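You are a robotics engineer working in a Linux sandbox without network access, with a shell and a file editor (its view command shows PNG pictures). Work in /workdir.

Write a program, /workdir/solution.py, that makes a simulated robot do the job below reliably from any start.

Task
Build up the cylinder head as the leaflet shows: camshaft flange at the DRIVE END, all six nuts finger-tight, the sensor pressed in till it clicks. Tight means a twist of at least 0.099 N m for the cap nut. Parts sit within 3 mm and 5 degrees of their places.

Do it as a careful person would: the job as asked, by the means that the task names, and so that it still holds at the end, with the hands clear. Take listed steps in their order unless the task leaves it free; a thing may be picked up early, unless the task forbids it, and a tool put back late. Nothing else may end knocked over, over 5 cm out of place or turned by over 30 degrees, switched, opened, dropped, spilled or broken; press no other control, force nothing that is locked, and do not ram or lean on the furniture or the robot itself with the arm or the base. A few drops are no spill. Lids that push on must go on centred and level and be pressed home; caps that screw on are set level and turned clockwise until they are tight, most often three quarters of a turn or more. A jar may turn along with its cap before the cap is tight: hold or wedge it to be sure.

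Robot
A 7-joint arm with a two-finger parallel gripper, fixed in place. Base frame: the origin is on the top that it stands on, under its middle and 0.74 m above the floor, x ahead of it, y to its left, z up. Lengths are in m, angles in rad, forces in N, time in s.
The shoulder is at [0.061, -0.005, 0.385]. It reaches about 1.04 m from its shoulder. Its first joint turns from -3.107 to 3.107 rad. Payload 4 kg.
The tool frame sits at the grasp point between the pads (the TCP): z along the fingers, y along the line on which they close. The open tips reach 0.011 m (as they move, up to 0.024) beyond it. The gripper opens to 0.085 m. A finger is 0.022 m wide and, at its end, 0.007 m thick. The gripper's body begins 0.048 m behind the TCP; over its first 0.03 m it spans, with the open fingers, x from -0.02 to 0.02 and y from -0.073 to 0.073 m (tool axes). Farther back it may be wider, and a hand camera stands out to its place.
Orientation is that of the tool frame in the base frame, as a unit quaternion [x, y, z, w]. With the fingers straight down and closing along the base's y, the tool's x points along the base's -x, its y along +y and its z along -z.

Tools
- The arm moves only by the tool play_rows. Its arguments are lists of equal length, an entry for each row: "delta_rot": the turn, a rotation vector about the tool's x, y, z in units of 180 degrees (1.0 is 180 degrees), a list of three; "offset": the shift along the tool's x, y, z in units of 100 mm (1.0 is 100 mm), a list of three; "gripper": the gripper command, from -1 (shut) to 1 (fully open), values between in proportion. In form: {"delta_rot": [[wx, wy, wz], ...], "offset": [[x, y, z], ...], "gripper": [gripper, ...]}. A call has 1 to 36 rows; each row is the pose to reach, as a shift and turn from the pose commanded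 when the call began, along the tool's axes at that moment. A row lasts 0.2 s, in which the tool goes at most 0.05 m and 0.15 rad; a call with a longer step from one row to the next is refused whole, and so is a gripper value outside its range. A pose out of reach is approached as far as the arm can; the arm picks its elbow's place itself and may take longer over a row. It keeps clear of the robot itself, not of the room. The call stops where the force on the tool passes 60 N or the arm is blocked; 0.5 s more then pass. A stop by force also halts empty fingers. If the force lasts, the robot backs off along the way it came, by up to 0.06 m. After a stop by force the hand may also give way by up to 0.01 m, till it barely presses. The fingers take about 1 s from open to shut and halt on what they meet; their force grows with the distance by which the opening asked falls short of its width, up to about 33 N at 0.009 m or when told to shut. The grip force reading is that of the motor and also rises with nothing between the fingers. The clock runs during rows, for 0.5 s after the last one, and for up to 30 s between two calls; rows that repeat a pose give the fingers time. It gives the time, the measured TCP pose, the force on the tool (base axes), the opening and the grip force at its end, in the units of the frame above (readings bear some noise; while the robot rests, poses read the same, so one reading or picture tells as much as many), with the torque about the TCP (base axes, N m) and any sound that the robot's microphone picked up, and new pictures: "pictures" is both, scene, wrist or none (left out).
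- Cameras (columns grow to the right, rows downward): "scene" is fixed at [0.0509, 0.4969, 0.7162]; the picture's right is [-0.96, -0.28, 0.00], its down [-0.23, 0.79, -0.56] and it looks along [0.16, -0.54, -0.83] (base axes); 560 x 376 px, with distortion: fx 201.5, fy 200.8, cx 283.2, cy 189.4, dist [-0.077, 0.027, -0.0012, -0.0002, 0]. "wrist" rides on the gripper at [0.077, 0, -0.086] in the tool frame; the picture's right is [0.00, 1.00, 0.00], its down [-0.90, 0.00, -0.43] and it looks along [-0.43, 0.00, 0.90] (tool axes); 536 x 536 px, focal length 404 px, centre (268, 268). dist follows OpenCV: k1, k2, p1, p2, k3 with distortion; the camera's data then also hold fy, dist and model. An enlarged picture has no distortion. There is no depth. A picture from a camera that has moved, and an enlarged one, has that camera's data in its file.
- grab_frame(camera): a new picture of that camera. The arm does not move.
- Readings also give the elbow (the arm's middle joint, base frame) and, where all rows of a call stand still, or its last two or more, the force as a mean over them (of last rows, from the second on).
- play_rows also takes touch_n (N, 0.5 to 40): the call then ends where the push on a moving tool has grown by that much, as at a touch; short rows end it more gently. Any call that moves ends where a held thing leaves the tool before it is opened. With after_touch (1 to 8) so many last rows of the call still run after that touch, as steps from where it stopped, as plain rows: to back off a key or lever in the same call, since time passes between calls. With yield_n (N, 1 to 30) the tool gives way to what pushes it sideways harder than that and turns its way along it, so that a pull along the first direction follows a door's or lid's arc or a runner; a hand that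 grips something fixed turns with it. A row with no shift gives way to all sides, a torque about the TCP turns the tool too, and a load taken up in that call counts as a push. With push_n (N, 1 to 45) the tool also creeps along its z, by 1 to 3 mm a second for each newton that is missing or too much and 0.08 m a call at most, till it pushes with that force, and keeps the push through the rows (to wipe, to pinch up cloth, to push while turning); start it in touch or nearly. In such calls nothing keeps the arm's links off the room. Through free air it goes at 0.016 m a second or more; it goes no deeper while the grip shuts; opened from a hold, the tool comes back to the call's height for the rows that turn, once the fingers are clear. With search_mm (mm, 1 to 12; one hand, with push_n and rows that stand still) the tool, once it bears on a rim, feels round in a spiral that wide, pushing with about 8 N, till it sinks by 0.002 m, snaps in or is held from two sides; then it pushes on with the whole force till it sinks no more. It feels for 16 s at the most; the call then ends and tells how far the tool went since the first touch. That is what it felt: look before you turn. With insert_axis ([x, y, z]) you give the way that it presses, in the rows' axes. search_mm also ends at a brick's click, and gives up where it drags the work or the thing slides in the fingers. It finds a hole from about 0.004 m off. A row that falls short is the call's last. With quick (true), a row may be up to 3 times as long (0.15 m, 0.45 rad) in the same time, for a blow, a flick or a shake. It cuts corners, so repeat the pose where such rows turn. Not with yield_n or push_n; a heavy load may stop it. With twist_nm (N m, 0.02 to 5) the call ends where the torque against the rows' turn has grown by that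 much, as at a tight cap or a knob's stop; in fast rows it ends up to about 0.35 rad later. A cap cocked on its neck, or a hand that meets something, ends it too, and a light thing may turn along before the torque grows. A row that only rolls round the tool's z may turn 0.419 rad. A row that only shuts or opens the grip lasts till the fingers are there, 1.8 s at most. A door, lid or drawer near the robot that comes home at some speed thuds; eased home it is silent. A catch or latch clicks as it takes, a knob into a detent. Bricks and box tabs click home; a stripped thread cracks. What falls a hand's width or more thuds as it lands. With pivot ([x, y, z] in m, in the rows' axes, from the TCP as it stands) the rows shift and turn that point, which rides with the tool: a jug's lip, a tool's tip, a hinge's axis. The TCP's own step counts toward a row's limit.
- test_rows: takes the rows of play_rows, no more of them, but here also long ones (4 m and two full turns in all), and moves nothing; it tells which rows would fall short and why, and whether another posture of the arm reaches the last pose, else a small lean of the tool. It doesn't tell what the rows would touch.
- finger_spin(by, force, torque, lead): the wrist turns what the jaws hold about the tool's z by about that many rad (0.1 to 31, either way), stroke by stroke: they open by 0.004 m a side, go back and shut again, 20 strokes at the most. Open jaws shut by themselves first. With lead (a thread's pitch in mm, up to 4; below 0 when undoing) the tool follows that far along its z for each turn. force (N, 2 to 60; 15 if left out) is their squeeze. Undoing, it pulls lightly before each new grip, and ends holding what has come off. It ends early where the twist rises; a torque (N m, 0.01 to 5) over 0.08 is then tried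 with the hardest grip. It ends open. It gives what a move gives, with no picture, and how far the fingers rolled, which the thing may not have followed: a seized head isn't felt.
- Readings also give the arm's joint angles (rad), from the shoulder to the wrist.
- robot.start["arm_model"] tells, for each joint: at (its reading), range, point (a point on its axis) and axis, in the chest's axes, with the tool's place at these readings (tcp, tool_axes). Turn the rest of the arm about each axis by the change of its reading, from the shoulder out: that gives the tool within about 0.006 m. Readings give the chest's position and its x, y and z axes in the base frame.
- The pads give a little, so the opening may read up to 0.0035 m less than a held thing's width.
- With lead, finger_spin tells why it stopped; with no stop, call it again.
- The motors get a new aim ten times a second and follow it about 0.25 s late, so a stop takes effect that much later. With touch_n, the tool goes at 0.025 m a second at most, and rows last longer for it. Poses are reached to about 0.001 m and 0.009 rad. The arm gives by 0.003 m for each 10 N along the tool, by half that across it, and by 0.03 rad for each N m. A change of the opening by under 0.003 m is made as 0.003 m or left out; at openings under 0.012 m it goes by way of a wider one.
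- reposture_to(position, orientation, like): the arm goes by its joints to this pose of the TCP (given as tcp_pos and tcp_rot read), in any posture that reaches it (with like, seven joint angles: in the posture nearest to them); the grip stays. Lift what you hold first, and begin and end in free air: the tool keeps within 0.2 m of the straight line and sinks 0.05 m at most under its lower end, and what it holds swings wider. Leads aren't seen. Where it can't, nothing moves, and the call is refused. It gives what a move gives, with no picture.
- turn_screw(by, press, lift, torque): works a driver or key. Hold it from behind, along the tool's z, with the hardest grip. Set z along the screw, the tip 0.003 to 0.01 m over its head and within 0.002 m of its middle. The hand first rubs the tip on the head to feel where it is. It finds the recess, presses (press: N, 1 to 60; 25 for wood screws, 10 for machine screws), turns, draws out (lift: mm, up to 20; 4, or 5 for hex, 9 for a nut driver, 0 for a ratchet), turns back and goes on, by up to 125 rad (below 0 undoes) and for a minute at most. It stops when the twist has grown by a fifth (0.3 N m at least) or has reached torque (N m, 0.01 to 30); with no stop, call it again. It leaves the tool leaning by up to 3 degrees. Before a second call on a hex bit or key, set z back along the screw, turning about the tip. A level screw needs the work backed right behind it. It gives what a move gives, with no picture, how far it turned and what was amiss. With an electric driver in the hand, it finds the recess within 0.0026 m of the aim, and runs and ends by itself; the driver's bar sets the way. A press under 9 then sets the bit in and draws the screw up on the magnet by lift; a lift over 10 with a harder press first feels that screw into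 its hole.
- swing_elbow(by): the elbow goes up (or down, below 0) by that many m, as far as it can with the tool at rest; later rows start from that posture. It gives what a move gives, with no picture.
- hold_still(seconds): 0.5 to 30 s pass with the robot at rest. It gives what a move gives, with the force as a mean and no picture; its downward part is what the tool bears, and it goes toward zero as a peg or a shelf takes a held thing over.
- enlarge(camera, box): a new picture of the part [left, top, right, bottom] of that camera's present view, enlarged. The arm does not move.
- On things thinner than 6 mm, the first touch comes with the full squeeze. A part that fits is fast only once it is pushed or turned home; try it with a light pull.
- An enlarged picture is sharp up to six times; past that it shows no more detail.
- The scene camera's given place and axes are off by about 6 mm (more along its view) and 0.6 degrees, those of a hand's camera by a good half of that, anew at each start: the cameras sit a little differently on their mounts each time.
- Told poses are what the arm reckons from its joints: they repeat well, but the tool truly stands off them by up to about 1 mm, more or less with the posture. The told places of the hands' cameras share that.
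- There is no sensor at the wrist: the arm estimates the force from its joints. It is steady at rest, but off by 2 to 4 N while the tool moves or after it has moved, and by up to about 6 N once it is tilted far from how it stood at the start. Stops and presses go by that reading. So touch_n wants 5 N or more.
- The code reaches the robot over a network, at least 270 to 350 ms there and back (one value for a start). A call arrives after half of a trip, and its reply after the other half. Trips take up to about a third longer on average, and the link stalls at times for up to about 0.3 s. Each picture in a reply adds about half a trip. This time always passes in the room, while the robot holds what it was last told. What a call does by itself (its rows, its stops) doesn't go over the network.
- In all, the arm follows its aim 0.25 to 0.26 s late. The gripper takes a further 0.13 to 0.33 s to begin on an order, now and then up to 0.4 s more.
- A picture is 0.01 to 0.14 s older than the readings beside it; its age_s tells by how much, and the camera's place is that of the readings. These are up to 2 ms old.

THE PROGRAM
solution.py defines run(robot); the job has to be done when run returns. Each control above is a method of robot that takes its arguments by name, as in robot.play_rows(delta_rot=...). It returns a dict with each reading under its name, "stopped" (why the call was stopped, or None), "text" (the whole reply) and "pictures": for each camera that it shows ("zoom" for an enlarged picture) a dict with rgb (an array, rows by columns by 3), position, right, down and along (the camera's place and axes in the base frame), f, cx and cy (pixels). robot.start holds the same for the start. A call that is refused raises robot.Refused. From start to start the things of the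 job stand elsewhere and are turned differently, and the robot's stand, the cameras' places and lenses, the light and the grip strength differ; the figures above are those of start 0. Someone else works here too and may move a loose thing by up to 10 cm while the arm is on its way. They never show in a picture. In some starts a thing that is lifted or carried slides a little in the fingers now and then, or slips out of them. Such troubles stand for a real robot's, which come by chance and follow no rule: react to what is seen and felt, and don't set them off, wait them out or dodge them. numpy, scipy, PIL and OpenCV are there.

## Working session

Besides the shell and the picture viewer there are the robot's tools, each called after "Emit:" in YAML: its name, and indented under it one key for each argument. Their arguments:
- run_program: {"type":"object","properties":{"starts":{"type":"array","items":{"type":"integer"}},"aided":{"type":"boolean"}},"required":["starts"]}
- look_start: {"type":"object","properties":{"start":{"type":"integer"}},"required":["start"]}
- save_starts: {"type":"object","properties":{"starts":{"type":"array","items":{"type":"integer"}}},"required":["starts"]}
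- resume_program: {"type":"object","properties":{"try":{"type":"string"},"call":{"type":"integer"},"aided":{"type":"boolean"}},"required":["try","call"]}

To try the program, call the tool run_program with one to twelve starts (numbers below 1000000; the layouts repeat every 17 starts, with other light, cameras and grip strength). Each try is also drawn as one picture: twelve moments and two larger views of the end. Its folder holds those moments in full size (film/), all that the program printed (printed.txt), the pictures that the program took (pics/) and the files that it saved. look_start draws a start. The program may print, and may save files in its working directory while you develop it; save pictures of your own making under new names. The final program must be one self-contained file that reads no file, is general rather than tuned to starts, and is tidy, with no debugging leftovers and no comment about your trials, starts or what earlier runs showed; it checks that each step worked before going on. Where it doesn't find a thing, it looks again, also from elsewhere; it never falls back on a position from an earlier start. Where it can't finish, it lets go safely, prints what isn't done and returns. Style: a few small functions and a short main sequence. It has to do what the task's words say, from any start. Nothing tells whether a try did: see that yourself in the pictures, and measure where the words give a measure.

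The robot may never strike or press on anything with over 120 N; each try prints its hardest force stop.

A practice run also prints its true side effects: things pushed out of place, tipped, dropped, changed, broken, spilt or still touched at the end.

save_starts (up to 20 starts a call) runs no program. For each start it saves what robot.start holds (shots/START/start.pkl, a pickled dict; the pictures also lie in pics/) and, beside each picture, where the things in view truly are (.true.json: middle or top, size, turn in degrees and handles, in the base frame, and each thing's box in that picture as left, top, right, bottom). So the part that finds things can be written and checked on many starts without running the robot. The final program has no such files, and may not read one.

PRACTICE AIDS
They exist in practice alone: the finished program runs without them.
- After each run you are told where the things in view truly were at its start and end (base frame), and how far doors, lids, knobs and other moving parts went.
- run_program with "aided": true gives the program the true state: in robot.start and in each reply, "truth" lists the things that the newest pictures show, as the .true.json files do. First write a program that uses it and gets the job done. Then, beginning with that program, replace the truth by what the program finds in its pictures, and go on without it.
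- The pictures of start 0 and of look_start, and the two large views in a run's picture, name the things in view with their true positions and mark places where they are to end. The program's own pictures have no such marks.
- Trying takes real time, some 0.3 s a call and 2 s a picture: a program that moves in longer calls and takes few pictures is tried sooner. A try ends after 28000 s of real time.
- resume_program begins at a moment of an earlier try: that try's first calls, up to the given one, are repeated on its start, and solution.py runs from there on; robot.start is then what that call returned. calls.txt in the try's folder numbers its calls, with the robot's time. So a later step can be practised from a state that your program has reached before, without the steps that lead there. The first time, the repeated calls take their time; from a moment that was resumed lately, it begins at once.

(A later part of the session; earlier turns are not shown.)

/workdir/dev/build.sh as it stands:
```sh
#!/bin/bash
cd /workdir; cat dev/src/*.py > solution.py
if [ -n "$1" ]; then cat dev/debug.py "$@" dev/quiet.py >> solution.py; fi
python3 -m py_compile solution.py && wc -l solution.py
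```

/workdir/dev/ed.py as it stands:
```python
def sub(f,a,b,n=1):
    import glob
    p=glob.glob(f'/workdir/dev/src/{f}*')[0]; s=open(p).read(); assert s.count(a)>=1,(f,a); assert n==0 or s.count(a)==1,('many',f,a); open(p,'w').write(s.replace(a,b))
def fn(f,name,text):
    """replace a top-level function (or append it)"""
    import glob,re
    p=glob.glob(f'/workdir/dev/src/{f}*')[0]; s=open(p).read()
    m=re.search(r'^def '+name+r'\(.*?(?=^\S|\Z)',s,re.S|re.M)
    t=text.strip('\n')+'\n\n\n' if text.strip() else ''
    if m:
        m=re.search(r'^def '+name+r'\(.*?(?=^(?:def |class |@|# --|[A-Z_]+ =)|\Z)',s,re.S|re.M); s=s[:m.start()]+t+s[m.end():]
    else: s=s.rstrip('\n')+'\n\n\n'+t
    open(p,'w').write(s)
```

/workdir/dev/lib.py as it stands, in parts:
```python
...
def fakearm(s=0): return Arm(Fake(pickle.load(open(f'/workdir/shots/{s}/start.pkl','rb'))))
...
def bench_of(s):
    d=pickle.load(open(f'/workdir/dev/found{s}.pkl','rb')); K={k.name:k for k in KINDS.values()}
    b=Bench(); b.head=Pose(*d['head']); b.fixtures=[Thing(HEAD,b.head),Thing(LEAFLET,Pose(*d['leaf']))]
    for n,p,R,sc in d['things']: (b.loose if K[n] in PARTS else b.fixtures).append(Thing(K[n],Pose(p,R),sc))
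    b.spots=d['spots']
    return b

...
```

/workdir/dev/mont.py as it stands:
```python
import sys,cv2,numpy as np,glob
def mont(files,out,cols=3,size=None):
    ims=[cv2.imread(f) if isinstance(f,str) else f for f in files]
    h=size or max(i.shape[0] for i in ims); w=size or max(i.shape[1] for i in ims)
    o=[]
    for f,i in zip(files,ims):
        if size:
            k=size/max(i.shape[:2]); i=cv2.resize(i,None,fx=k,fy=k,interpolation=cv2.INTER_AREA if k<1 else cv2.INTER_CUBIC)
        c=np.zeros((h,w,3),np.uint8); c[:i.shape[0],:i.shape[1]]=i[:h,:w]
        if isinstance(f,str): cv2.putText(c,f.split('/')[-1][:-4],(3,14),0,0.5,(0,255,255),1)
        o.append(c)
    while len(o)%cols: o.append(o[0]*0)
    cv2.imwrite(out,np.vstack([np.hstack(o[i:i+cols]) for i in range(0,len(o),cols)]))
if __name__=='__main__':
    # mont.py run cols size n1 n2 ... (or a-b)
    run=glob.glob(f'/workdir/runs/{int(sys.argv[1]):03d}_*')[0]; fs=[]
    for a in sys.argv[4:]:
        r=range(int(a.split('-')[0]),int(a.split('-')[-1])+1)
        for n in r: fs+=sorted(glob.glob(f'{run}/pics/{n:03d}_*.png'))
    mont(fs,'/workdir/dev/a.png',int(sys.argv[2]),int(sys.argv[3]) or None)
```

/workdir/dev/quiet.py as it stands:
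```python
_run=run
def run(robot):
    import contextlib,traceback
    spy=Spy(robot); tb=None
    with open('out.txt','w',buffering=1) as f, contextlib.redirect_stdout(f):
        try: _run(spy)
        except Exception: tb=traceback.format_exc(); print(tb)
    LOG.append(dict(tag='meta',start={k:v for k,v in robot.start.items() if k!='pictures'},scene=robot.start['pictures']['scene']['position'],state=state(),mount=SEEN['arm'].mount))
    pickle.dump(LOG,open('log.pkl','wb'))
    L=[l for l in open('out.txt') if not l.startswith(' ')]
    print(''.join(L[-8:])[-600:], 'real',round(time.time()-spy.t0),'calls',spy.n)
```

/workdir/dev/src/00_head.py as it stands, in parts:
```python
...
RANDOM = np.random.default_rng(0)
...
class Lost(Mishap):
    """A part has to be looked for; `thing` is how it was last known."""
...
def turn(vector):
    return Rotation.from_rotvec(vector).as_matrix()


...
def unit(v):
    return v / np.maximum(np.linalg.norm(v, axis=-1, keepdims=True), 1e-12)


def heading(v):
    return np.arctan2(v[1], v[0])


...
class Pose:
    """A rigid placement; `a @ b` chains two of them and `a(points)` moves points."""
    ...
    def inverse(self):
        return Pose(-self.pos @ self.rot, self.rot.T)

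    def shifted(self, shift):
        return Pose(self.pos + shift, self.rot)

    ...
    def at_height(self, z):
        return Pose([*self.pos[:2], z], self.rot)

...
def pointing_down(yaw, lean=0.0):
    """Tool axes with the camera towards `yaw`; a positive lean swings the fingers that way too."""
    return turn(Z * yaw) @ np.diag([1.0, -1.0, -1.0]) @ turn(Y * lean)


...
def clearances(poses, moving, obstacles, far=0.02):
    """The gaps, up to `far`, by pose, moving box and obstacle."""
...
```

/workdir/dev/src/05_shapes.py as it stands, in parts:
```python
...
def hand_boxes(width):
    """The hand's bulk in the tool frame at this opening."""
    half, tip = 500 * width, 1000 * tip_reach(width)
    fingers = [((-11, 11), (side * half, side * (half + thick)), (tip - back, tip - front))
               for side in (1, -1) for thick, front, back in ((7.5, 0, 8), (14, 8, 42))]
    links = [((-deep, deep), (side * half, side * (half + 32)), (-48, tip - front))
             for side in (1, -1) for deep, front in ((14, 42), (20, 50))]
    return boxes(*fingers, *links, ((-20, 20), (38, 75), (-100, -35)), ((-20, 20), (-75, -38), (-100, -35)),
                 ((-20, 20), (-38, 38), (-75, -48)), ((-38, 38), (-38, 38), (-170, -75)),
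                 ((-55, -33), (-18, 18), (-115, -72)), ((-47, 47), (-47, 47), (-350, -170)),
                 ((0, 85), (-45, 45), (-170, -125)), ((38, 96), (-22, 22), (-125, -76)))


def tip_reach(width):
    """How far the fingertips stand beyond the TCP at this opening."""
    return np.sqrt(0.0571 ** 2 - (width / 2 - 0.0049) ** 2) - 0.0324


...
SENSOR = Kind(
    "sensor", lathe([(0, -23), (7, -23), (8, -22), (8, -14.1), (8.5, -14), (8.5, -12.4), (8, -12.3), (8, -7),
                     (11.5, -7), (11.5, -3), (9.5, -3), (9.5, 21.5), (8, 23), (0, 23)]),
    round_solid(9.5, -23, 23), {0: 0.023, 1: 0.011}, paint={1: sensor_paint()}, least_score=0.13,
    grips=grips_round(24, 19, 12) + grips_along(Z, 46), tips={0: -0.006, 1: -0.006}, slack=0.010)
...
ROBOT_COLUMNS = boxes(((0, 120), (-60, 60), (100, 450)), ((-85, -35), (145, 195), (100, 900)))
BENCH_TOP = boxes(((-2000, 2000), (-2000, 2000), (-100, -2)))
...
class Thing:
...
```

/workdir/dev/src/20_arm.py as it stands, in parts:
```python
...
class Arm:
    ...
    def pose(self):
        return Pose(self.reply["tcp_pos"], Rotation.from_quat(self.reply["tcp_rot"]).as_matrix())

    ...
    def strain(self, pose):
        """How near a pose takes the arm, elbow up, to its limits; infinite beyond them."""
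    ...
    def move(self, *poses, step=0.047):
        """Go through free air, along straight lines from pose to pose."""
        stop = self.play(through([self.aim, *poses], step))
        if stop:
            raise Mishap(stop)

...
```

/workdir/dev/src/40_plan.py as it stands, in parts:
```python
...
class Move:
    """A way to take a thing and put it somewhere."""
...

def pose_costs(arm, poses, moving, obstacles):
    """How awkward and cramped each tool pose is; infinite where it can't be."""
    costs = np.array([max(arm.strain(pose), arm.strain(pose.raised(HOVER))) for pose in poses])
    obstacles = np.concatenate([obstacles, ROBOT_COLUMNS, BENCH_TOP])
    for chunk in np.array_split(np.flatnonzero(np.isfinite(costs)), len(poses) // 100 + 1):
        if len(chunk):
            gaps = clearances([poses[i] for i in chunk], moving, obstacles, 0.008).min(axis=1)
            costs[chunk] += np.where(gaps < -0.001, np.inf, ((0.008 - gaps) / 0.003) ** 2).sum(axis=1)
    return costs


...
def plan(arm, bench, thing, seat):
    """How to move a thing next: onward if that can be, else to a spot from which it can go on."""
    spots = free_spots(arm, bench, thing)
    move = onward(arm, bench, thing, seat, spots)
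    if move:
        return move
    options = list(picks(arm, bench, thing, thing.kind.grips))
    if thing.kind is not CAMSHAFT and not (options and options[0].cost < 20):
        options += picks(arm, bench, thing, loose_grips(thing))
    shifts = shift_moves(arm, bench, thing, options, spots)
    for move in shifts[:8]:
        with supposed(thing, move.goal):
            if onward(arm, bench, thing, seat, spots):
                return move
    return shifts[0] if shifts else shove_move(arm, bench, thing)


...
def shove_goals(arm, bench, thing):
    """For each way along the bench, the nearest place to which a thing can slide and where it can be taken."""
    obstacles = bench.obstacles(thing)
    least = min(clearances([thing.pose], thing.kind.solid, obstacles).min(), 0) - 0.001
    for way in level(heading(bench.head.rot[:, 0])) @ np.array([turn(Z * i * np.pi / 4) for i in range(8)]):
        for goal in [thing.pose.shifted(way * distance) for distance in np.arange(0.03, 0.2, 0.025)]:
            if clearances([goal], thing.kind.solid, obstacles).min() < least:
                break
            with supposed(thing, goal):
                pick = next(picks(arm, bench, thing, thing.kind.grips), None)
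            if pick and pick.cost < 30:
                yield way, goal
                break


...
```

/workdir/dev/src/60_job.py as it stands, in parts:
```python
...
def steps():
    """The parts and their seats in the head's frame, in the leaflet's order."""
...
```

View /workdir/runs/026_start2/film.png

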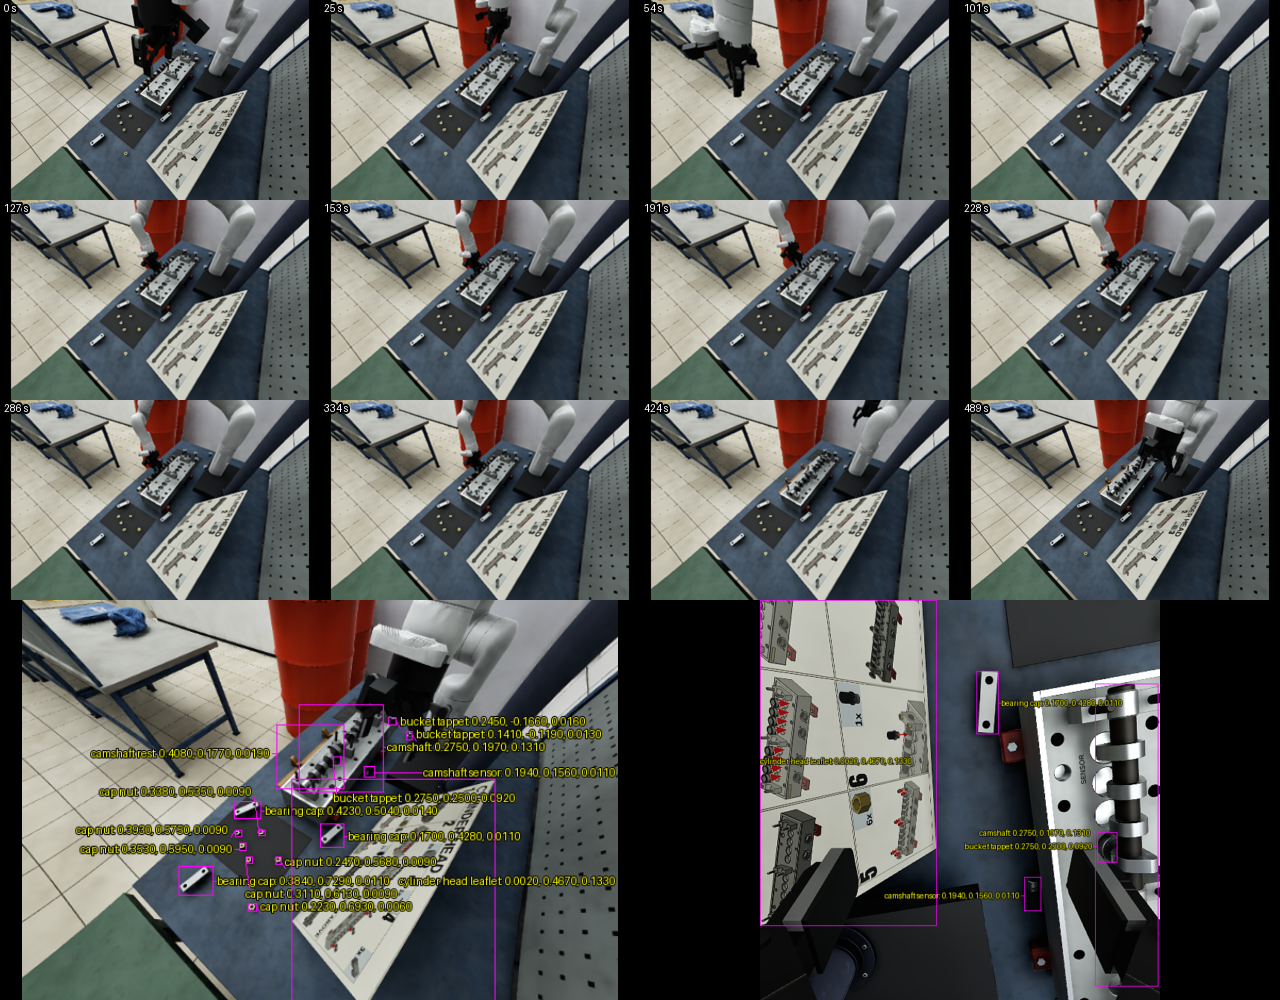

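```bash
cd /workdir && export OMP_NUM_THREADS=1 OPENBLAS_NUM_THREADS=1 && cat > /tmp/e.py <<'EOF'
exec(open('/workdir/dev/ed.py').read())
sub('05','''((-20, 20), (-38, 38), (-75, -48)), ((-38, 38), (-38, 38), (-170, -75)),
''','''((-20, 20), (-38, 38), (-75, -48)), ((-38, 38), (-20, 20), (-170, -75)), ((-32, 32), (-36, 36), (-170, -75)),
''')
sub('40','def pose_costs(arm, poses, moving, obstacles):','def pose_costs(arm, poses, moving, obstacles, least_gap=-0.001):')
sub('40','np.where(gaps < -0.001, np.inf','np.where(gaps < least_gap, np.inf')
fn('40','shove_move','''
def best_shove(arm, bench, thing, goal):
    """How to set the shut fingertips behind a thing to push it to `goal`, by a random search that narrows down."""
    corners, way = thing.pose(thing.kind.edges[:, 0]), goal.pos - thing.pose.pos
    axes = turn(Z * heading(way))
    rear = Pose(thing.pose.pos + unit(way) * ((corners - thing.pose.pos) @ unit(way)).min(), axes).at_height(corners[:, 2].min())
    low, high = np.array([[-0.03, -0.009, 0.004, -0.8, -0.8, -4], [-0.008, 0.009, 0.55 * np.ptp(corners[:, 2]), 0.8, 0.8, 4]])

    def tool(x):
        rot = turn([x[3], x[4], 0]) @ pointing_down(x[5])
        return rear @ Pose(x[:3] + Z * (np.abs(rot[2, :2]) @ [0.011, 0.0075]) - tip_reach(0) * rot[:, 2], rot)

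    def costs(samples, least_gap):
        tools = [tool(x) for x in samples]
        return (samples[:, 2] * 500 + np.abs(samples[:, [1, 3, 4]]) @ [500, 6, 6] + sum(
            pose_costs(arm, [pose.shifted(share * way) for pose in tools], hand_boxes(0), obstacles, least_gap)
            for share, obstacles in ((0, bench.obstacles()), (0.5, bench.obstacles(thing)), (1, bench.obstacles(thing)))))

    samples = RANDOM.uniform(low, high, (600, 6))
    for spread in (0.1, 0.06, 0.04, 0.02, 0.01):
        best = samples[np.argsort(costs(samples, -1))[:10]]
        samples = np.vstack([best, (np.repeat(best, 20, 0) + RANDOM.normal(0, spread, (200, 6)) * (high - low)).clip(low, high)])
    final = costs(samples, -0.002)
    return Move(final.min() + 100 * np.linalg.norm(way), thing.pose.inverse() @ tool(samples[final.argmin()]), 0, 0, goal=goal)


def shove_move(arm, bench, thing):
    """The best way to push a thing that the fingers can't get round to a place where they can."""
    moves = [best_shove(arm, bench, thing, goal) for goal in shove_goals(arm, bench, thing)]
    if not any(np.isfinite(move.cost) for move in moves):
        raise Lost(f"there is no room to take the {thing.kind.name}", thing)
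    return min(moves, key=lambda move: move.cost)
''')
sub('40','yield way, goal','yield goal')
EOF
python3 /tmp/e.py; cat > /tmp/d.py <<'EOF'
exec(open('/workdir/dev/lib.py').read())
import time
for s in (2,12):
    b=bench_of(s); arm=fakearm(s)
    th=[t for t in b.loose if t.kind is SENSOR][0]; b.loose=[th]
    b.fitted=[Thing(k,b.head@p) for k,p in list(steps())[:-1]]
    H=b.head.inverse(); obs=np.concatenate([b.obstacles(),ROBOT_COLUMNS,BENCH_TOP])
    for g in list(shove_goals(arm,b,th))*(3 if s==2 else 1):
        t0=time.time(); m=best_shove(arm,b,th,g); t=th.pose@m.hold
        gs=[clearances([t.shifted(k*(g.pos-th.pose.pos))],hand_boxes(0),obs if k==0 else b.obstacles(th)).min()*1000 for k in (0,0.25,0.5,0.75,1)]
        print(s,(H(g.pos)*1000).round(),round(m.cost),(H(t([0,0,tip_reach(0)]))*1000).round(),(H.rot@t.rot[:,2]).round(2),(H.rot@t.rot[:,0]).round(2),np.round(gs,1),round(time.time()-t0,1)) if np.isfinite(m.cost) else print(s,'inf')
EOF
python3 /tmp/d.py
```

```text
2 inf
2 inf
2 inf
12 [-223.  -74.   14.] 21 [-231.   25.   13.] [ 0.56  0.01 -0.83] [-0.82 -0.1  -0.56] [7.6 7.6 7.6 7.6 7.6] 1.2
12 inf
12 inf
12 inf
12 [-223.   61.   14.] 23 [-231.  -73.   14.] [ 0.44  0.43 -0.79] [-0.9   0.22 -0.38] [7.2 7.2 7.2 7.2 7.2] 1.2
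```

```bash
cd /workdir && export OMP_NUM_THREADS=1 OPENBLAS_NUM_THREADS=1 && cat > /tmp/d.py <<'EOF'
src=open('/workdir/dev/lib.py').read()
exec(src)
import time,re
code=open('/workdir/dev/src/40_plan.py').read().replace('final = costs(samples, -0.002)','final = costs(samples, -1)')
exec(code)
s=2
b=bench_of(s); arm=fakearm(s)
th=[t for t in b.loose if t.kind is SENSOR][0]; b.loose=[th]
b.fitted=[Thing(k,b.head@p) for k,p in list(steps())[:-1]]
th.pose=th.pose.at_height(0.011).shifted([0.001,0,0])
H=b.head.inverse(); obs=np.concatenate([b.obstacles(),ROBOT_COLUMNS,BENCH_TOP])
for g in list(shove_goals(arm,b,th))*4:
    t0=time.time(); m=best_shove(arm,b,th,g); t=th.pose@m.hold
    print(s,(H(g.pos)*1000).round(),round(m.cost),(H(t([0,0,tip_reach(0)]))*1000).round(),(H.rot@t.rot[:,2]).round(2),(H.rot@t.rot[:,0]).round(2),arm.strain(t))
    for k in (0,0.25,0.5,0.75,1):
        G=clearances([t.shifted(k*(g.pos-th.pose.pos))],hand_boxes(0),obs if k==0 else b.obstacles(th))[0]
        print('   ',k,[(int(i),(H(obs[j,0])*1000).round().astype(int).tolist(),round(float(G[i,j]*1000),1)) for i,j in np.argwhere(G<0.001)])
EOF
python3 /tmp/d.py
```

```text
2 [50. 81. 11.] 145 [-86.  85.  15.] [-0.32 -0.07 -0.94] [-0.01  1.   -0.07] 3.763494902986402
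    0 [(0, [-55, 81, 11], -1.5), (0, [-55, 81, 11], -1.0), (0, [-55, 81, 11], -1.2), (1, [-55, 81, 11], -2.4), (1, [-55, 81, 11], -1.5), (1, [-55, 81, 11], -0.7), (5, [0, 0, 47], 0.0), (7, [0, 0, 47], 0.3), (8, [0, 0, 47], 0.3), (12, [0, 65, 98], -1.7), (16, [-170, 275, 50], -4.1)]
    0.25 [(5, [0, 0, 47], 0.0), (7, [0, 0, 47], 0.3), (8, [0, 0, 47], 0.3), (12, [0, 65, 98], -1.7), (16, [-188, 26, 159], -4.1)]
    0.5 [(5, [0, 0, 47], 0.0), (7, [0, 0, 47], 0.3), (8, [0, 0, 47], 0.3), (12, [0, 65, 98], -1.7), (16, [-188, 26, 159], -1.2)]
    0.75 [(5, [0, 0, 47], 0.0), (7, [0, 0, 47], 0.3), (8, [0, 0, 47], 0.3), (12, [0, 65, 98], -1.7)]
    1 [(5, [0, 0, 47], 0.0), (7, [0, 0, 47], 0.3), (8, [0, 0, 47], 0.3), (12, [0, 65, 98], -1.7)]
2 [50. 81. 11.] 140 [-86.  90.  14.] [-0.34 -0.08 -0.94] [-0.04  1.   -0.07] 3.6734508354221465
    0 [(0, [-55, 81, 11], -2.0), (0, [-55, 81, 11], -1.5), (0, [-55, 81, 11], -1.1), (1, [-55, 81, 11], -3.5), (1, [-55, 81, 11], -2.6), (1, [-55, 81, 11], 0.5), (12, [0, 65, 98], -1.3), (13, [0, 65, 98], -0.2), (16, [-170, 275, 50], -6.4)]
    0.25 [(12, [0, 65, 98], -1.3), (13, [0, 65, 98], -0.2), (16, [-188, 26, 159], -6.4)]
    0.5 [(12, [0, 65, 98], -1.3), (13, [0, 65, 98], -0.2), (16, [-188, 26, 159], -3.7)]
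    0.75 [(12, [0, 65, 98], -1.3), (13, [0, 65, 98], -0.2)]
    1 [(12, [0, 65, 98], -1.3), (13, [0, 65, 98], -0.2)]
2 [50. 81. 11.] 179 [-93.  89.  12.] [-0.34 -0.1  -0.93] [-0.03  1.   -0.09] 4.178046456337158
    0 [(1, [-55, 81, 11], -3.3), (1, [-55, 81, 11], -2.8), (1, [-55, 81, 11], -1.5), (11, [0, 65, 98], 0.2), (12, [0, 65, 98], -1.6), (13, [0, 65, 98], -1.7), (16, [-170, 275, 50], -10.4)]
    0.25 [(11, [0, 65, 98], 0.2), (12, [0, 65, 98], -1.6), (13, [0, 65, 98], -1.7), (16, [-188, 26, 159], -10.4)]
    0.5 [(11, [0, 65, 98], 0.2), (12, [0, 65, 98], -1.6), (13, [0, 65, 98], -1.7), (16, [-188, 26, 159], -8.8)]
    0.75 [(11, [0, 65, 98], 0.2), (12, [0, 65, 98], -1.6), (13, [0, 65, 98], -1.7), (16, [-188, 26, 159], 0.2)]
    1 [(11, [0, 65, 98], 0.2), (12, [0, 65, 98], -1.6), (13, [0, 65, 98], -1.7)]
2 [50. 81. 11.] 165 [-98.  90.  11.] [-0.35 -0.05 -0.94] [-0.09  1.   -0.02] 3.789537898395655
    0 [(1, [-55, 81, 11], 0.9), (9, [0, 0, 47], -0.5), (9, [0, 65, 98], -0.4), (11, [0, 65, 98], -3.5), (12, [0, 0, 47], -2.0), (12, [0, 65, 98], -4.1), (13, [0, 65, 98], -3.0), (16, [-170, 275, 50], -5.2)]
    0.25 [(9, [0, 0, 47], -0.5), (9, [0, 65, 98], -0.4), (11, [0, 65, 98], -3.5), (12, [0, 0, 47], -2.0), (12, [0, 65, 98], -4.1), (13, [0, 65, 98], -3.0), (16, [-188, 26, 159], -5.2)]
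    0.5 [(9, [0, 0, 47], -0.5), (9, [0, 65, 98], -0.4), (11, [0, 65, 98], -3.5), (12, [0, 0, 47], -2.0), (12, [0, 65, 98], -4.1), (13, [0, 65, 98], -3.0), (16, [-188, 26, 159], -5.2)]
    0.75 [(9, [0, 0, 47], -0.5), (9, [0, 65, 98], -0.4), (11, [0, 65, 98], -3.5), (12, [0, 0, 47], -2.0), (12, [0, 65, 98], -4.1), (13, [0, 65, 98], -3.0)]
    1 [(9, [0, 0, 47], -0.5), (9, [0, 65, 98], -0.4), (11, [0, 65, 98], -3.5), (12, [0, 0, 47], -2.0), (12, [0, 65, 98], -4.1), (13, [0, 65, 98], -3.0)]
```

```bash
cd /workdir && python3 - <<'EOF'
exec(open('/workdir/dev/ed.py').read())
sub('40','final = costs(samples, -0.002)','final = costs(samples, -0.007)')
EOF
dev/build.sh dev/none.py; cat > dev/sum.sh <<'EOF'
#!/bin/bash
# dev/sum.sh run : mishaps per start
for d in /workdir/runs/$(printf %03d $((10#$1)))_start*; do echo "== ${d##*start} $(grep -o ' t[0-9]* H' $d/out.txt | tail -1) unwinds $(grep -c reposture $d/out.txt) maxelbow $(grep -o ' e-\?[0-9]* j' $d/out.txt | tr -d 'ej -' | sort -n | tail -1)"; grep -nv '^ ' $d/out.txt | cut -c1-${W:-130} | head -${N:-12}; done
EOF
chmod +x dev/sum.sh
```

```text
1577 solution.py
```

Emit:
run_program:
  starts: [0,1,2,3,5,7,12,16]

```text
start 0: the program ran to its end; ended at 1551 s after 603 calls; force stops 0; side effects: none; picture: runs/027_start0/film.png
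truly, at the start (base frame, m): bucket tappet middle [0.505, -0.169, 0.016], turned -159.0 degrees; bucket tappet middle [0.389, -0.349, 0.013], turned -80.0 degrees; bucket tappet middle [0.433, -0.189, 0.016], turned -93.0 degrees; bucket tappet middle [0.312, -0.278, 0.016], turned -126.0 degrees; bucket tappet middle [0.276, -0.183, 0.016], turned 174.0 degrees; bucket tappet middle [0.54, -0.277, 0.013], turned 99.0 degrees; bucket tappet middle [0.366, -0.203, 0.016], turned 55.0 degrees; bucket tappet middle [0.452, -0.247, 0.016], turned 88.0 degrees; camshaft middle [0.487, 0.122, 0.034], turned 86.0 degrees; bearing cap middle [0.505, 0.463, 0.014], turned -74.0 degrees; bearing cap middle [0.279, 0.572, 0.014], turned -102.0 degrees; bearing cap middle [0.464, 0.544, 0.014], turned 39.0 degrees; cap nut middle [0.306, 0.519, 0.009], turned 104.0 degrees; cap nut middle [0.295, 0.638, 0.006], turned -93.0 degrees; cap nut middle [0.487, 0.653, 0.006], turned -98.0 degrees; cap nut middle [0.348, 0.691, 0.006], turned -27.0 degrees
truly, at the end (base frame, m): bucket tappet middle [0.325, 0.048, 0.092], turned 12.0 degrees; bucket tappet middle [0.325, 0.272, 0.092], turned -52.0 degrees; bucket tappet middle [0.325, 0.236, 0.092], turned -110.0 degrees; bucket tappet middle [0.325, 0.308, 0.092], turned 176.0 degrees; bucket tappet middle [0.325, 0.2, 0.092], turned -178.0 degrees; camshaft middle [0.325, 0.148, 0.131], turned 90.0 degrees; bearing cap middle [0.325, 0.349, 0.142], turned 90.0 degrees; bearing cap middle [0.325, -0.028, 0.142], turned -90.0 degrees; bearing cap middle [0.324, 0.161, 0.142], turned 90.0 degrees; cap nut middle [0.351, 0.348, 0.159], turned 30.0 degrees; cap nut middle [0.299, 0.348, 0.159], turned -70.0 degrees; camshaft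 sensor middle [0.398, -0.262, 0.014], turned -88.0 degrees; sensor stand middle [0.342, -0.127, 0.012], turned 90.0 degrees; camshaft rest middle [0.487, 0.132, 0.019], turned 86.0 degrees
the fingers did not close well on the nut; trying again
the fingers met something above the sensor; trying again
Traceback (most recent call last):
ValueError: zero-size array to reduction operation minimum which has no identity

 real 1510 calls 603

start 1: the program ran to its end; ended at 1751 s after 760 calls; force stops 0; side effects: none; picture: runs/027_start1/film.png
truly, at the start (base frame, m): bucket tappet middle [0.36, -0.146, 0.016], turned -60.0 degrees; bucket tappet middle [0.498, -0.02, 0.013], turned 10.0 degrees; bucket tappet middle [0.499, -0.193, 0.013], turned 151.0 degrees; bucket tappet middle [0.427, -0.122, 0.016], turned 80.0 degrees; bucket tappet middle [0.383, -0.271, 0.013], turned -2.0 degrees; bucket tappet middle [0.285, -0.314, 0.013], turned -40.0 degrees; bucket tappet middle [0.172, 0.243, 0.013], turned -22.0 degrees; bucket tappet middle [0.145, -0.138, 0.013], turned -25.0 degrees; camshaft middle [0.393, 0.177, 0.034], turned 86.0 degrees; bearing cap middle [0.306, 0.686, 0.013], turned 124.0 degrees; bearing cap middle [0.098, 0.549, 0.011], turned 0.0 degrees; bearing cap middle [0.359, 0.536, 0.014], turned 172.0 degrees; cap nut middle [0.245, 0.535, 0.009], turned -104.0 degrees; cap nut middle [0.313, 0.532, 0.009], turned -76.0 degrees; cap nut middle [0.251, 0.622, 0.009], turned 171.0 degrees; cap nut middle [0.304, 0.59, 0.009], turned 102.0 degrees
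truly, at the end (base frame, m): bucket tappet middle [0.275, 0.286, 0.092], turned 114.0 degrees; bucket tappet middle [0.275, 0.25, 0.092], turned -119.0 degrees; bucket tappet middle [0.275, 0.322, 0.092], turned -115.0 degrees; bucket tappet middle [0.275, 0.358, 0.092], turned -79.0 degrees; camshaft middle [0.275, 0.223, 0.131], turned -90.0 degrees; bearing cap middle [0.275, 0.399, 0.142], turned -90.0 degrees; bearing cap middle [0.274, 0.21, 0.142], turned 90.0 degrees; cap nut middle [0.301, 0.398, 0.159], turned -119.0 degrees; cap nut middle [0.301, 0.21, 0.159], turned 165.0 degrees; cap nut middle [0.249, 0.21, 0.159], turned -160.0 degrees; camshaft sensor middle [0.208, -0.041, 0.014], turned 121.0 degrees; cylinder head leaflet middle [-0.072, 0.539, 0.133], turned 92.0 degrees; camshaft rest middle [0.393, 0.189, 0.019], turned 86.0 degrees
the fingers did not close well on the tappet; trying again
the tappet slipped out of the fingers; trying again
the fingers met something above the nut; trying again
the fingers met something above the nut; trying again
the fingers met something above the nut; trying again
the fingers met something above the nut; trying again
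the nut slipped out of the fingers; trying again
Stopped: no nut is to be seen. Not fitted: {'nut': 1, 'sensor': 1}
 real 1634 calls 760

start 2: the program ran to its end; ended at 1670 s after 657 calls; force stops 0; side effects: none; picture: runs/027_start2/film.png
truly, at the start (base frame, m): bucket tappet middle [0.245, -0.166, 0.016], turned -172.0 degrees; bucket tappet middle [0.382, -0.226, 0.016], turned 163.0 degrees; bucket tappet middle [0.141, -0.119, 0.013], turned 46.0 degrees; bucket tappet middle [0.446, -0.327, 0.013], turned 39.0 degrees; bucket tappet middle [0.285, -0.238, 0.016], turned 20.0 degrees; bucket tappet middle [0.172, -0.318, 0.013], turned -23.0 degrees; camshaft middle [0.409, 0.182, 0.034], turned 89.0 degrees; bearing cap middle [0.384, 0.729, 0.011], turned -10.0 degrees; bearing cap middle [0.423, 0.504, 0.014], turned 154.0 degrees; bearing cap middle [0.17, 0.428, 0.011], turned 167.0 degrees; cap nut middle [0.338, 0.535, 0.009], turned 132.0 degrees; cap nut middle [0.247, 0.568, 0.009], turned 144.0 degrees; cap nut middle [0.393, 0.575, 0.009], turned -180.0 degrees; cap nut middle [0.311, 0.613, 0.009], turned -13.0 degrees; cap nut middle [0.353, 0.595, 0.009], turned -138.0 degrees; cap nut middle [0.223, 0.693, 0.006], turned -173.0 degrees
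truly, at the end (base frame, m): bucket tappet middle [0.274, 0.286, 0.092], turned -146.0 degrees; bucket tappet middle [0.275, 0.17, 0.092], turned -35.0 degrees; bucket tappet middle [0.275, 0.134, 0.092], turned 59.0 degrees; bucket tappet middle [0.275, 0.25, 0.092], turned 154.0 degrees; bucket tappet middle [0.275, 0.322, 0.092], turned -2.0 degrees; camshaft middle [0.275, 0.197, 0.131], turned 90.0 degrees; bearing cap middle [0.274, 0.21, 0.142], turned 90.0 degrees; bearing cap middle [0.275, 0.023, 0.142], turned -90.0 degrees; bearing cap middle [0.275, 0.398, 0.142], turned 90.0 degrees; cap nut middle [0.249, 0.398, 0.159], turned 169.0 degrees; cap nut middle [0.249, 0.022, 0.159], turned -160.0 degrees; cap nut middle [0.249, 0.21, 0.159], turned -129.0 degrees; cap nut middle [0.301, 0.398, 0.159], turned -179.0 degrees; camshaft sensor middle [0.194, 0.156, 0.011], turned -36.0 degrees; cylinder head leaflet middle [0.002, 0.467, 0.133], turned 82.0 degrees; camshaft rest middle [0.409, 0.193, 0.019], turned 89.0 degrees
the fingers did not close well on the tappet; trying again
there is no room to take the sensor; trying again
Traceback (most recent call last):
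ValueError: zero-size array to reduction operation minimum which has no identity

 real 1590 calls 657

start 3: the program ran to its end; ended at 1602 s after 652 calls; force stops 0; side effects: none; picture: runs/027_start3/film.png
truly, at the start (base frame, m): bucket tappet middle [0.554, -0.235, 0.013], turned -45.0 degrees; bucket tappet middle [0.403, -0.119, 0.016], turned 8.0 degrees; bucket tappet middle [0.228, -0.09, 0.013], turned 43.0 degrees; bucket tappet middle [0.273, -0.354, 0.013], turned -27.0 degrees; bucket tappet middle [0.418, -0.191, 0.016], turned -12.0 degrees; bucket tappet middle [0.547, -0.119, 0.013], turned 39.0 degrees; bucket tappet middle [0.393, -0.247, 0.016], turned -26.0 degrees; bucket tappet middle [0.461, -0.346, 0.013], turned -126.0 degrees; camshaft middle [0.519, 0.188, 0.034], turned 91.0 degrees; bearing cap middle [0.16, 0.58, 0.011], turned -20.0 degrees; bearing cap middle [0.466, 0.487, 0.014], turned 33.0 degrees; bearing cap middle [0.398, 0.402, 0.013], turned -62.0 degrees; cap nut middle [0.355, 0.619, 0.006], turned -173.0 degrees; camshaft sensor middle [0.303, -0.207, 0.014], turned 115.0 degrees
truly, at the end (base frame, m): bucket tappet middle [0.325, 0.236, 0.092], turned 60.0 degrees; bucket tappet middle [0.325, 0.272, 0.092], turned 128.0 degrees; bucket tappet middle [0.325, 0.308, 0.092], turned 24.0 degrees; bucket tappet middle [0.325, 0.2, 0.092], turned -37.0 degrees; camshaft middle [0.325, 0.147, 0.131], turned 90.0 degrees; bearing cap middle [0.325, 0.161, 0.142], turned 90.0 degrees; bearing cap middle [0.326, -0.028, 0.142], turned 90.0 degrees; bearing cap middle [0.325, 0.348, 0.142], turned -90.0 degrees; camshaft sensor middle [0.32, -0.226, 0.014], turned 134.0 degrees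; sensor stand middle [0.342, -0.127, 0.012], turned 90.0 degrees
the nut slipped out of the fingers; trying again
the sensor slipped out of the fingers; trying again
Traceback (most recent call last):
ValueError: zero-size array to reduction operation minimum which has no identity

 real 1597 calls 652

start 5: the program ran to its end; ended at 1798 s after 740 calls; force stops 0; side effects: none; picture: runs/027_start5/film.png
truly, at the start (base frame, m): bucket tappet middle [0.35, -0.085, 0.016], turned 35.0 degrees; bucket tappet middle [0.349, -0.184, 0.016], turned -6.0 degrees; bucket tappet middle [0.356, -0.279, 0.013], turned -125.0 degrees; bucket tappet middle [0.408, -0.023, 0.013], turned 139.0 degrees; bucket tappet middle [0.443, -0.273, 0.013], turned -67.0 degrees; bucket tappet middle [0.306, -0.265, 0.013], turned 1.0 degrees; bucket tappet middle [0.195, -0.11, 0.014], turned -38.0 degrees; bucket tappet middle [0.242, -0.255, 0.015], turned 90.0 degrees; camshaft middle [0.502, 0.21, 0.021], turned 92.0 degrees; bearing cap middle [0.359, 0.44, 0.013], turned 10.0 degrees; bearing cap middle [0.288, 0.679, 0.013], turned 148.0 degrees; bearing cap middle [0.189, 0.5, 0.011], turned -5.0 degrees; cap nut middle [0.367, 0.653, 0.009], turned -81.0 degrees; camshaft sensor middle [0.389, 0.087, 0.011], turned -38.0 degrees; camshaft rest middle [0.44, 0.211, 0.019], turned 90.0 degrees; sensor stand middle [0.292, -0.077, 0.012], turned 90.0 degrees
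truly, at the end (base frame, m): bucket tappet middle [0.275, 0.062, 0.092], turned 104.0 degrees; bucket tappet middle [0.275, 0.134, 0.092], turned 27.0 degrees; bucket tappet middle [0.275, 0.098, 0.092], turned 39.0 degrees; bucket tappet middle [0.275, 0.17, 0.092], turned -148.0 degrees; camshaft middle [0.275, 0.197, 0.131], turned 90.0 degrees; bearing cap middle [0.275, 0.398, 0.142], turned -90.0 degrees; bearing cap middle [0.275, 0.21, 0.142], turned -90.0 degrees; bearing cap middle [0.275, 0.022, 0.142], turned -90.0 degrees; cap nut middle [0.301, 0.398, 0.159], turned -3.0 degrees; cap nut middle [0.249, 0.398, 0.159], turned 16.0 degrees; cap nut middle [0.301, 0.21, 0.159], turned -152.0 degrees; camshaft sensor middle [0.388, 0.087, 0.011], turned -39.0 degrees; camshaft rest middle [0.44, 0.211, 0.019], turned 90.0 degrees; sensor stand middle [0.292, -0.077, 0.012], turned 90.0 degrees
the bearing cap slipped out of the fingers; trying again
the bearing cap slipped out of the fingers; trying again
the bearing cap is not where it was; trying again
the nut sits badly in the fingers; putting it down
the fingers did not close well on the sensor; trying again
Traceback (most recent call last):
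ValueError: zero-size array to reduction operation minimum which has no identity

 real 1763 calls 740

start 7: the program ran to its end; ended at 1721 s after 655 calls; force stops 0; side effects: none; picture: runs/027_start7/film.png
truly, at the start (base frame, m): bucket tappet middle [0.449, -0.026, 0.016], turned 147.0 degrees; bucket tappet middle [0.2, -0.011, 0.013], turned -89.0 degrees; bucket tappet middle [0.41, 0.052, 0.013], turned -152.0 degrees; bucket tappet middle [0.357, -0.23, 0.013], turned -48.0 degrees; bucket tappet middle [0.427, -0.094, 0.016], turned -123.0 degrees; bucket tappet middle [0.529, -0.073, 0.015], turned -171.0 degrees; bucket tappet middle [0.36, -0.142, 0.016], turned 124.0 degrees; bucket tappet middle [0.413, 0.136, 0.013], turned 13.0 degrees; camshaft middle [0.506, 0.24, 0.034], turned 86.0 degrees; bearing cap middle [0.45, 0.517, 0.013], turned 23.0 degrees; bearing cap middle [0.181, 0.38, 0.011], turned -94.0 degrees; bearing cap middle [0.402, 0.791, 0.011], turned -165.0 degrees; cap nut middle [0.373, 0.549, 0.009], turned 88.0 degrees; cap nut middle [0.187, 0.735, 0.006], turned -50.0 degrees; camshaft sensor middle [0.32, -0.082, 0.014], turned -3.0 degrees; camshaft rest middle [0.507, 0.25, 0.019], turned 86.0 degrees
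truly, at the end (base frame, m): bucket tappet middle [0.325, 0.148, 0.092], turned -123.0 degrees; bucket tappet middle [0.325, 0.3, 0.092], turned -15.0 degrees; bucket tappet middle [0.325, 0.408, 0.092], turned 133.0 degrees; bucket tappet middle [0.325, 0.336, 0.092], turned 70.0 degrees; bucket tappet middle [0.325, 0.113, 0.092], turned 11.0 degrees; bucket tappet middle [0.325, 0.185, 0.092], turned -146.0 degrees; bucket tappet middle [0.325, 0.372, 0.092], turned 117.0 degrees; camshaft middle [0.325, 0.247, 0.131], turned 90.0 degrees; bearing cap middle [0.325, 0.072, 0.142], turned -90.0 degrees; bearing cap middle [0.324, 0.448, 0.142], turned -90.0 degrees; bearing cap middle [0.325, 0.26, 0.142], turned -90.0 degrees; cap nut middle [0.351, 0.448, 0.159], turned 72.0 degrees; cap nut middle [0.299, 0.072, 0.159], turned 7.0 degrees; cap nut middle [0.299, 0.26, 0.159], turned 73.0 degrees; cap nut middle [0.351, 0.072, 0.159], turned -168.0 degrees; cap nut middle [0.299, 0.448, 0.159], turned -62.0 degrees
the sensor is not where it was; trying again
Traceback (most recent call last):
ValueError: zero-size array to reduction operation minimum which has no identity

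 real 1722 calls 655

start 12: the program ran to its end; ended at 1565 s after 641 calls; force stops 1, the hardest at 60 N; side effects: none; picture: runs/027_start12/film.png
truly, at the start (base frame, m): bucket tappet middle [0.121, -0.492, 0.013], turned 4.0 degrees; bucket tappet middle [0.274, -0.424, 0.016], turned -104.0 degrees; bucket tappet middle [0.196, -0.312, 0.016], turned -26.0 degrees; bucket tappet middle [0.248, -0.342, 0.016], turned -95.0 degrees; bucket tappet middle [0.116, -0.279, 0.016], turned -139.0 degrees; bucket tappet middle [0.052, -0.386, 0.013], turned 74.0 degrees; bucket tappet middle [0.202, -0.526, 0.013], turned 177.0 degrees; bucket tappet middle [0.146, -0.385, 0.016], turned 9.0 degrees; camshaft middle [0.513, -0.149, 0.034], turned 38.0 degrees; bearing cap middle [0.888, 0.218, 0.011], turned -111.0 degrees; bearing cap middle [0.73, 0.339, 0.011], turned -75.0 degrees; bearing cap middle [0.827, 0.135, 0.014], turned -8.0 degrees; cap nut middle [0.719, -0.001, 0.007], turned 144.0 degrees; cap nut middle [0.675, 0.09, 0.009], turned 101.0 degrees; cap nut middle [0.758, 0.08, 0.009], turned -94.0 degrees; cap nut middle [0.707, 0.109, 0.009], turned -103.0 degrees
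truly, at the end (base frame, m): bucket tappet middle [0.467, 0.008, 0.092], turned 168.0 degrees; bucket tappet middle [0.386, -0.074, 0.092], turned -167.0 degrees; bucket tappet middle [0.518, 0.058, 0.092], turned 95.0 degrees; bucket tappet middle [0.334, -0.125, 0.092], turned -11.0 degrees; bucket tappet middle [0.493, 0.033, 0.092], turned 11.0 degrees; bucket tappet middle [0.309, -0.151, 0.092], turned 148.0 degrees; bucket tappet middle [0.36, -0.1, 0.092], turned 129.0 degrees; camshaft middle [0.405, -0.055, 0.131], turned 45.0 degrees; bearing cap middle [0.547, 0.088, 0.142], turned 45.0 degrees; bearing cap middle [0.414, -0.046, 0.142], turned -135.0 degrees; bearing cap middle [0.281, -0.179, 0.142], turned -135.0 degrees; cap nut middle [0.528, 0.105, 0.159], turned -114.0 degrees; cap nut middle [0.565, 0.069, 0.159], turned -109.0 degrees; cap nut middle [0.432, -0.064, 0.159], turned -108.0 degrees; cap nut middle [0.395, -0.028, 0.159], turned 34.0 degrees; cap nut middle [0.299, -0.197, 0.159], turned -77.0 degrees
the fingers did not close well on the tappet; trying again
stopped in row 26: the force on the tool passed its limit at 60 N (the readings are from after the stop); the commanded pose is now the measured one; trying again
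the fingers did not close well on the sensor; trying again
Traceback (most recent call last):
ValueError: zero-size array to reduction operation minimum which has no identity

 real 1578 calls 641

start 16: the program ran to its end; ended at 1620 s after 638 calls; force stops 0; side effects: none; picture: runs/027_start16/film.png
truly, at the start (base frame, m): bucket tappet middle [0.178, -0.209, 0.013], turned 43.0 degrees; bucket tappet middle [0.439, -0.268, 0.013], turned 122.0 degrees; bucket tappet middle [0.467, -0.116, 0.016], turned 12.0 degrees; bucket tappet middle [0.201, -0.056, 0.013], turned 96.0 degrees; bucket tappet middle [0.369, -0.139, 0.016], turned -6.0 degrees; bucket tappet middle [0.291, -0.293, 0.013], turned -177.0 degrees; bucket tappet middle [0.487, -0.333, 0.013], turned 42.0 degrees; bucket tappet middle [0.369, -0.283, 0.013], turned 66.0 degrees; camshaft middle [0.506, 0.197, 0.034], turned 85.0 degrees; bearing cap middle [0.366, 0.514, 0.014], turned 156.0 degrees; bearing cap middle [0.478, 0.722, 0.011], turned -119.0 degrees; bearing cap middle [0.473, 0.624, 0.014], turned 180.0 degrees; cap nut middle [0.461, 0.553, 0.009], turned 129.0 degrees; cap nut middle [0.309, 0.521, 0.009], turned 3.0 degrees; cap nut middle [0.447, 0.506, 0.009], turned 13.0 degrees; cap nut middle [0.369, 0.576, 0.009], turned 95.0 degrees
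truly, at the end (base frame, m): bucket tappet middle [0.325, 0.25, 0.092], turned -166.0 degrees; bucket tappet middle [0.325, 0.134, 0.092], turned -104.0 degrees; bucket tappet middle [0.325, 0.062, 0.092], turned 148.0 degrees; bucket tappet middle [0.325, 0.322, 0.092], turned -114.0 degrees; bucket tappet middle [0.325, 0.358, 0.092], turned 113.0 degrees; bucket tappet middle [0.325, 0.097, 0.092], turned -58.0 degrees; bucket tappet middle [0.325, 0.286, 0.092], turned -174.0 degrees; camshaft middle [0.325, 0.197, 0.131], turned 90.0 degrees; bearing cap middle [0.324, 0.022, 0.142], turned -90.0 degrees; bearing cap middle [0.324, 0.398, 0.142], turned 90.0 degrees; bearing cap middle [0.325, 0.21, 0.142], turned 90.0 degrees; cap nut middle [0.299, 0.022, 0.159], turned 22.0 degrees; cap nut middle [0.351, 0.022, 0.159], turned -31.0 degrees; cap nut middle [0.351, 0.398, 0.159], turned -32.0 degrees; cap nut middle [0.299, 0.21, 0.159], turned 109.0 degrees; cap nut middle [0.351, 0.21, 0.159], turned -103.0 degrees
the fingers did not close well on the tappet; trying again
the nut sits badly in the fingers; putting it down
the fingers did not close well on the sensor; trying again
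Traceback (most recent call last):
ValueError: zero-size array to reduction operation minimum which has no identity

 real 1603 calls 638
```

```bash
cd /workdir
cat > dev/c.sh <<'EOF'
#!/bin/bash
# dev/c.sh run_start pattern before after [nth]
r=${1%%_*}; f=/workdir/runs/$(printf %03d $((10#$r)))_start${1##*_}/out.txt
n=$(grep -n "$2" $f | sed -n "${5:-1}p" | cut -d: -f1); a=$((n-$3)); [ $a -lt 1 ] && a=1
sed -n "$a,$((n+$4))p" $f | sed 's/; the commanded pose[^|]*//; s/mean force: \[[^]]*\]//; s/the force on the tool changed by as much as was asked/TOUCH/; s/np.float64//g; s/ j\[[^]]*\]//; s/out of reach, approached as far as the arm can/OOR/' | cut -c1-${W:-140}
EOF
chmod +x dev/c.sh; N=0 dev/sum.sh 27; echo; dev/c.sh 27_12 'passed its limit' 5 4; echo; dev/c.sh 27_1 'plan camshaft' 0 26 | grep -v 'grip<'; echo; dev/c.sh 27_1 'met something above the nut' 7 3;  dev/c.sh 27_1 'nut slipped' 12 8
```

```text
== 0  t1550 H unwinds 0 maxelbow 18
== 1  t1751 H unwinds 0 maxelbow 17
== 12  t1564 H unwinds 0 maxelbow 23
== 16  t1620 H unwinds 0 maxelbow 21
== 2  t1669 H unwinds 0 maxelbow 19
== 3  t1601 H unwinds 0 maxelbow 18
== 5  t1797 H unwinds 0 maxelbow 15
== 7  t1720 H unwinds 0 maxelbow 22

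  [617] grip<run_nut_down  n1 t1504 H[189.0,25.7,181.8] L0 F[-1,0,1] w22.1 e1 
  [618] move<run_nut_down  n2 t1506 H[188.7,25.9,237.4] L0 F[0,1,-1] w22.1 e1 
  [619] pic 78 inspect
 seated nut 0.65 -0.6 0.65 [0.1 0.1 0.3 3.1 1.  8.3]
 plan sensor q1 c23 w0 True False
  [620] travel<approach  n26 t1520 H[-244.5,25.8,156.8] L34 F[-2,-1,3] w0.0 e12 stops so far: 1, the hardest at 60 N | stopped in row 26: th
stopped in row 26: the force on the tool passed its limit at 60 N (the readings are from after the stop)
  [621] fit_part<run  n2 t1522 H[-244.5,25.8,212.0] L34 F[0,-1,0] w0.0 e11 stops so far: 1, the hardest at 60 N
  [622] raise_elbow<fit_part swing_elbow [-1.2,0.5,0.3,2.2,-0.7,1.0,-0.4] t1524 H[-244.7,25.6,211.9] L34 F[-2,-1,1] w0.0 e4 OOR: row 1 | sto
 plan sensor q1 c23 w0 True False

 plan camshaft q1 c15 w21 True True
  [157] travel<approach  n7 t356 H[0.1,-126.7,98.5] L30 F[1,0,0] w37.6 e10 
  [158] raise_elbow<travel swing_elbow [0.5,1.0,0.2,1.5,-0.4,1.2,-1.7] t358 H[0.5,-126.7,98.8] L30 F[0,0,0] w37.6 e4 OOR: row 1
  [159] pic 47 look_at
 look camshaft [(0.38)] [-0. -0.  1.  0. -0. 10.]
  [160] move<grasp  n1 t360 H[-3.8,-125.2,85.5] L30 F[1,1,-1] w37.6 e4 
  [161] feel<grasp touch_n=8 n5 t362 H[-3.4,-126.6,45.2] L30 F[1,0,-1] w37.6 e4 
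  [164] move<grasp  n1 t367 H[1.4,-126.6,45.9] L30 F[1,-5,2] w28.8 e4 
  [166] travel<carry  n31 t376 H[-22.8,0.0,209.9] L0 F[2,1,-12] w21.2 e-7 
  [167] pic 48 insert
 held camshaft 0.38 [ 0.2 -0.   0.4  0.3 12.  -2.3]
  [168] move<insert  n1 t377 H[-21.6,-0.3,198.6] L0 F[2,-2,-13] w21.2 e-7 
  [169] feel<insert touch_n=6 n6 t381 H[-21.9,0.0,144.6] L0 F[2,-2,-11] w21.2 e-6 stopped in row 6: TOUCH
 left 0.3
  [171] move<let_go  n2 t384 H[-21.6,-0.2,199.5] L1 F[3,0,-1] w60.0 e-7 
  [172] pic 49 inspect
 seated camshaft 0.39 0.1 0.39 [-0.   0.3  0.2 -2.8  1.6 -0.7]
 plan bearing cap q0 c1 w72 True True
  [173] travel<approach  n14 t389 H[326.2,-84.8,83.7] L0 F[2,0,1] w84.8 e-13 
  [174] raise_elbow<travel swing_elbow [1.0,1.1,-0.1,1.2,0.1,0.9,1.9] t392 H[326.2,-84.6,84.1] L0 F[1,-1,1] w84.8 e-2 OOR: row 1
  [175] pic 50 look_at
 look bearing cap [(0.68), (0.68)] [-0.  0. -0. -0.  0. -1.]
  [176] move<grasp  n1 t394 H[326.2,-84.8,68.9] L0 F[1,1,0] w84.8 e-2 

 seated bearing cap 0.63 -0.5 0.65 [ 0.   0.3  0.8 19.7 -3.4 -1.6]
 plan nut q0 c1 w13 True True
  [210] travel<approach  n7 t468 H[282.5,16.5,85.6] L0 F[1,0,0] w29.2 e4 
  [211] pic 59 look_at
 look nut [(0.54), (0.55)] [-0.  1.  2. -0.  0. -8.]
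  [212] move<grasp  n1 t470 H[282.9,16.8,72.7] L0 F[2,-1,0] w29.2 e4 
  [213] feel<grasp touch_n=8 n5 t472 H[283.4,16.8,67.8] L0 F[3,1,1] w29.2 e4 stopped in row 2: TOUCH
the fingers met something above the nut; trying again
  [214] fit_part<run  n2 t473 H[283.0,16.5,123.5] L0 F[2,-2,1] w29.2 e4 
  [215] travel<view_from_above  n6 t475 H[332.4,27.2,229.1] L26 F[2,-1,0] w85.2 e4 
  [216] pic 60 view_from_above
  [480] grip<run_nut_down  n1 t1126 H[-188.7,-26.2,181.5] L0 F[1,0,0] w22.0 e-3 
  [481] move<run_nut_down  n2 t1128 H[-188.3,-25.6,237.0] L0 F[2,-1,0] w22.0 e-3 
  [482] pic 86 inspect
 seated nut 0.63 -0.2 0.63 [-0.  -0.1 -0.2  4.6 -2.5 -8.4]
 plan nut q0 c5 w13 True True
  [483] travel<approach  n22 t1135 H[413.6,22.4,86.8] L8 F[2,0,1] w28.8 e-2 
  [484] pic 87 look_at
 look nut [(0.51), (0.51)] [  0.   1.   1.  -0.  -0. -96.]
  [485] move<grasp  n1 t1137 H[413.8,22.2,72.7] L8 F[1,-1,0] w28.8 e-2 
  [486] feel<grasp touch_n=8 n5 t1141 H[414.2,24.1,32.5] L8 F[2,-1,1] w28.8 e-2 
  [487] grip<grasp  n1 t1142 H[414.2,23.9,32.6] L8 F[2,-1,1] w13.2 e-2 
  [488] travel<carry  n25 t1146 H[75.7,-119.4,91.0] L8 F[1,-1,2] w0.0 e-1 stopped in row 12: the held thing left the tool
the nut slipped out of the fingers; trying again
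  [489] fit_part<run  n2 t1147 H[75.5,-119.2,146.0] L8 F[2,0,-1] w0.0 e-1 
  [490] travel<view_from_above  n7 t1149 H[130.3,-95.7,229.3] L26 F[3,-1,1] w85.2 e-1 
  [491] pic 88 view_from_above
  [492] travel<view_from_above  n5 t1152 H[4.8,-134.7,230.4] L13 F[1,0,1] w85.2 e-1 
  [493] pic 89 view_from_above
  [494] travel<view_from_above  n4 t1154 H[55.7,-152.0,229.3] L26 F[2,-1,1] w85.2 e-1 
  [495] pic 90 view_from_above
 plan nut q0 c6 w13 True True
```

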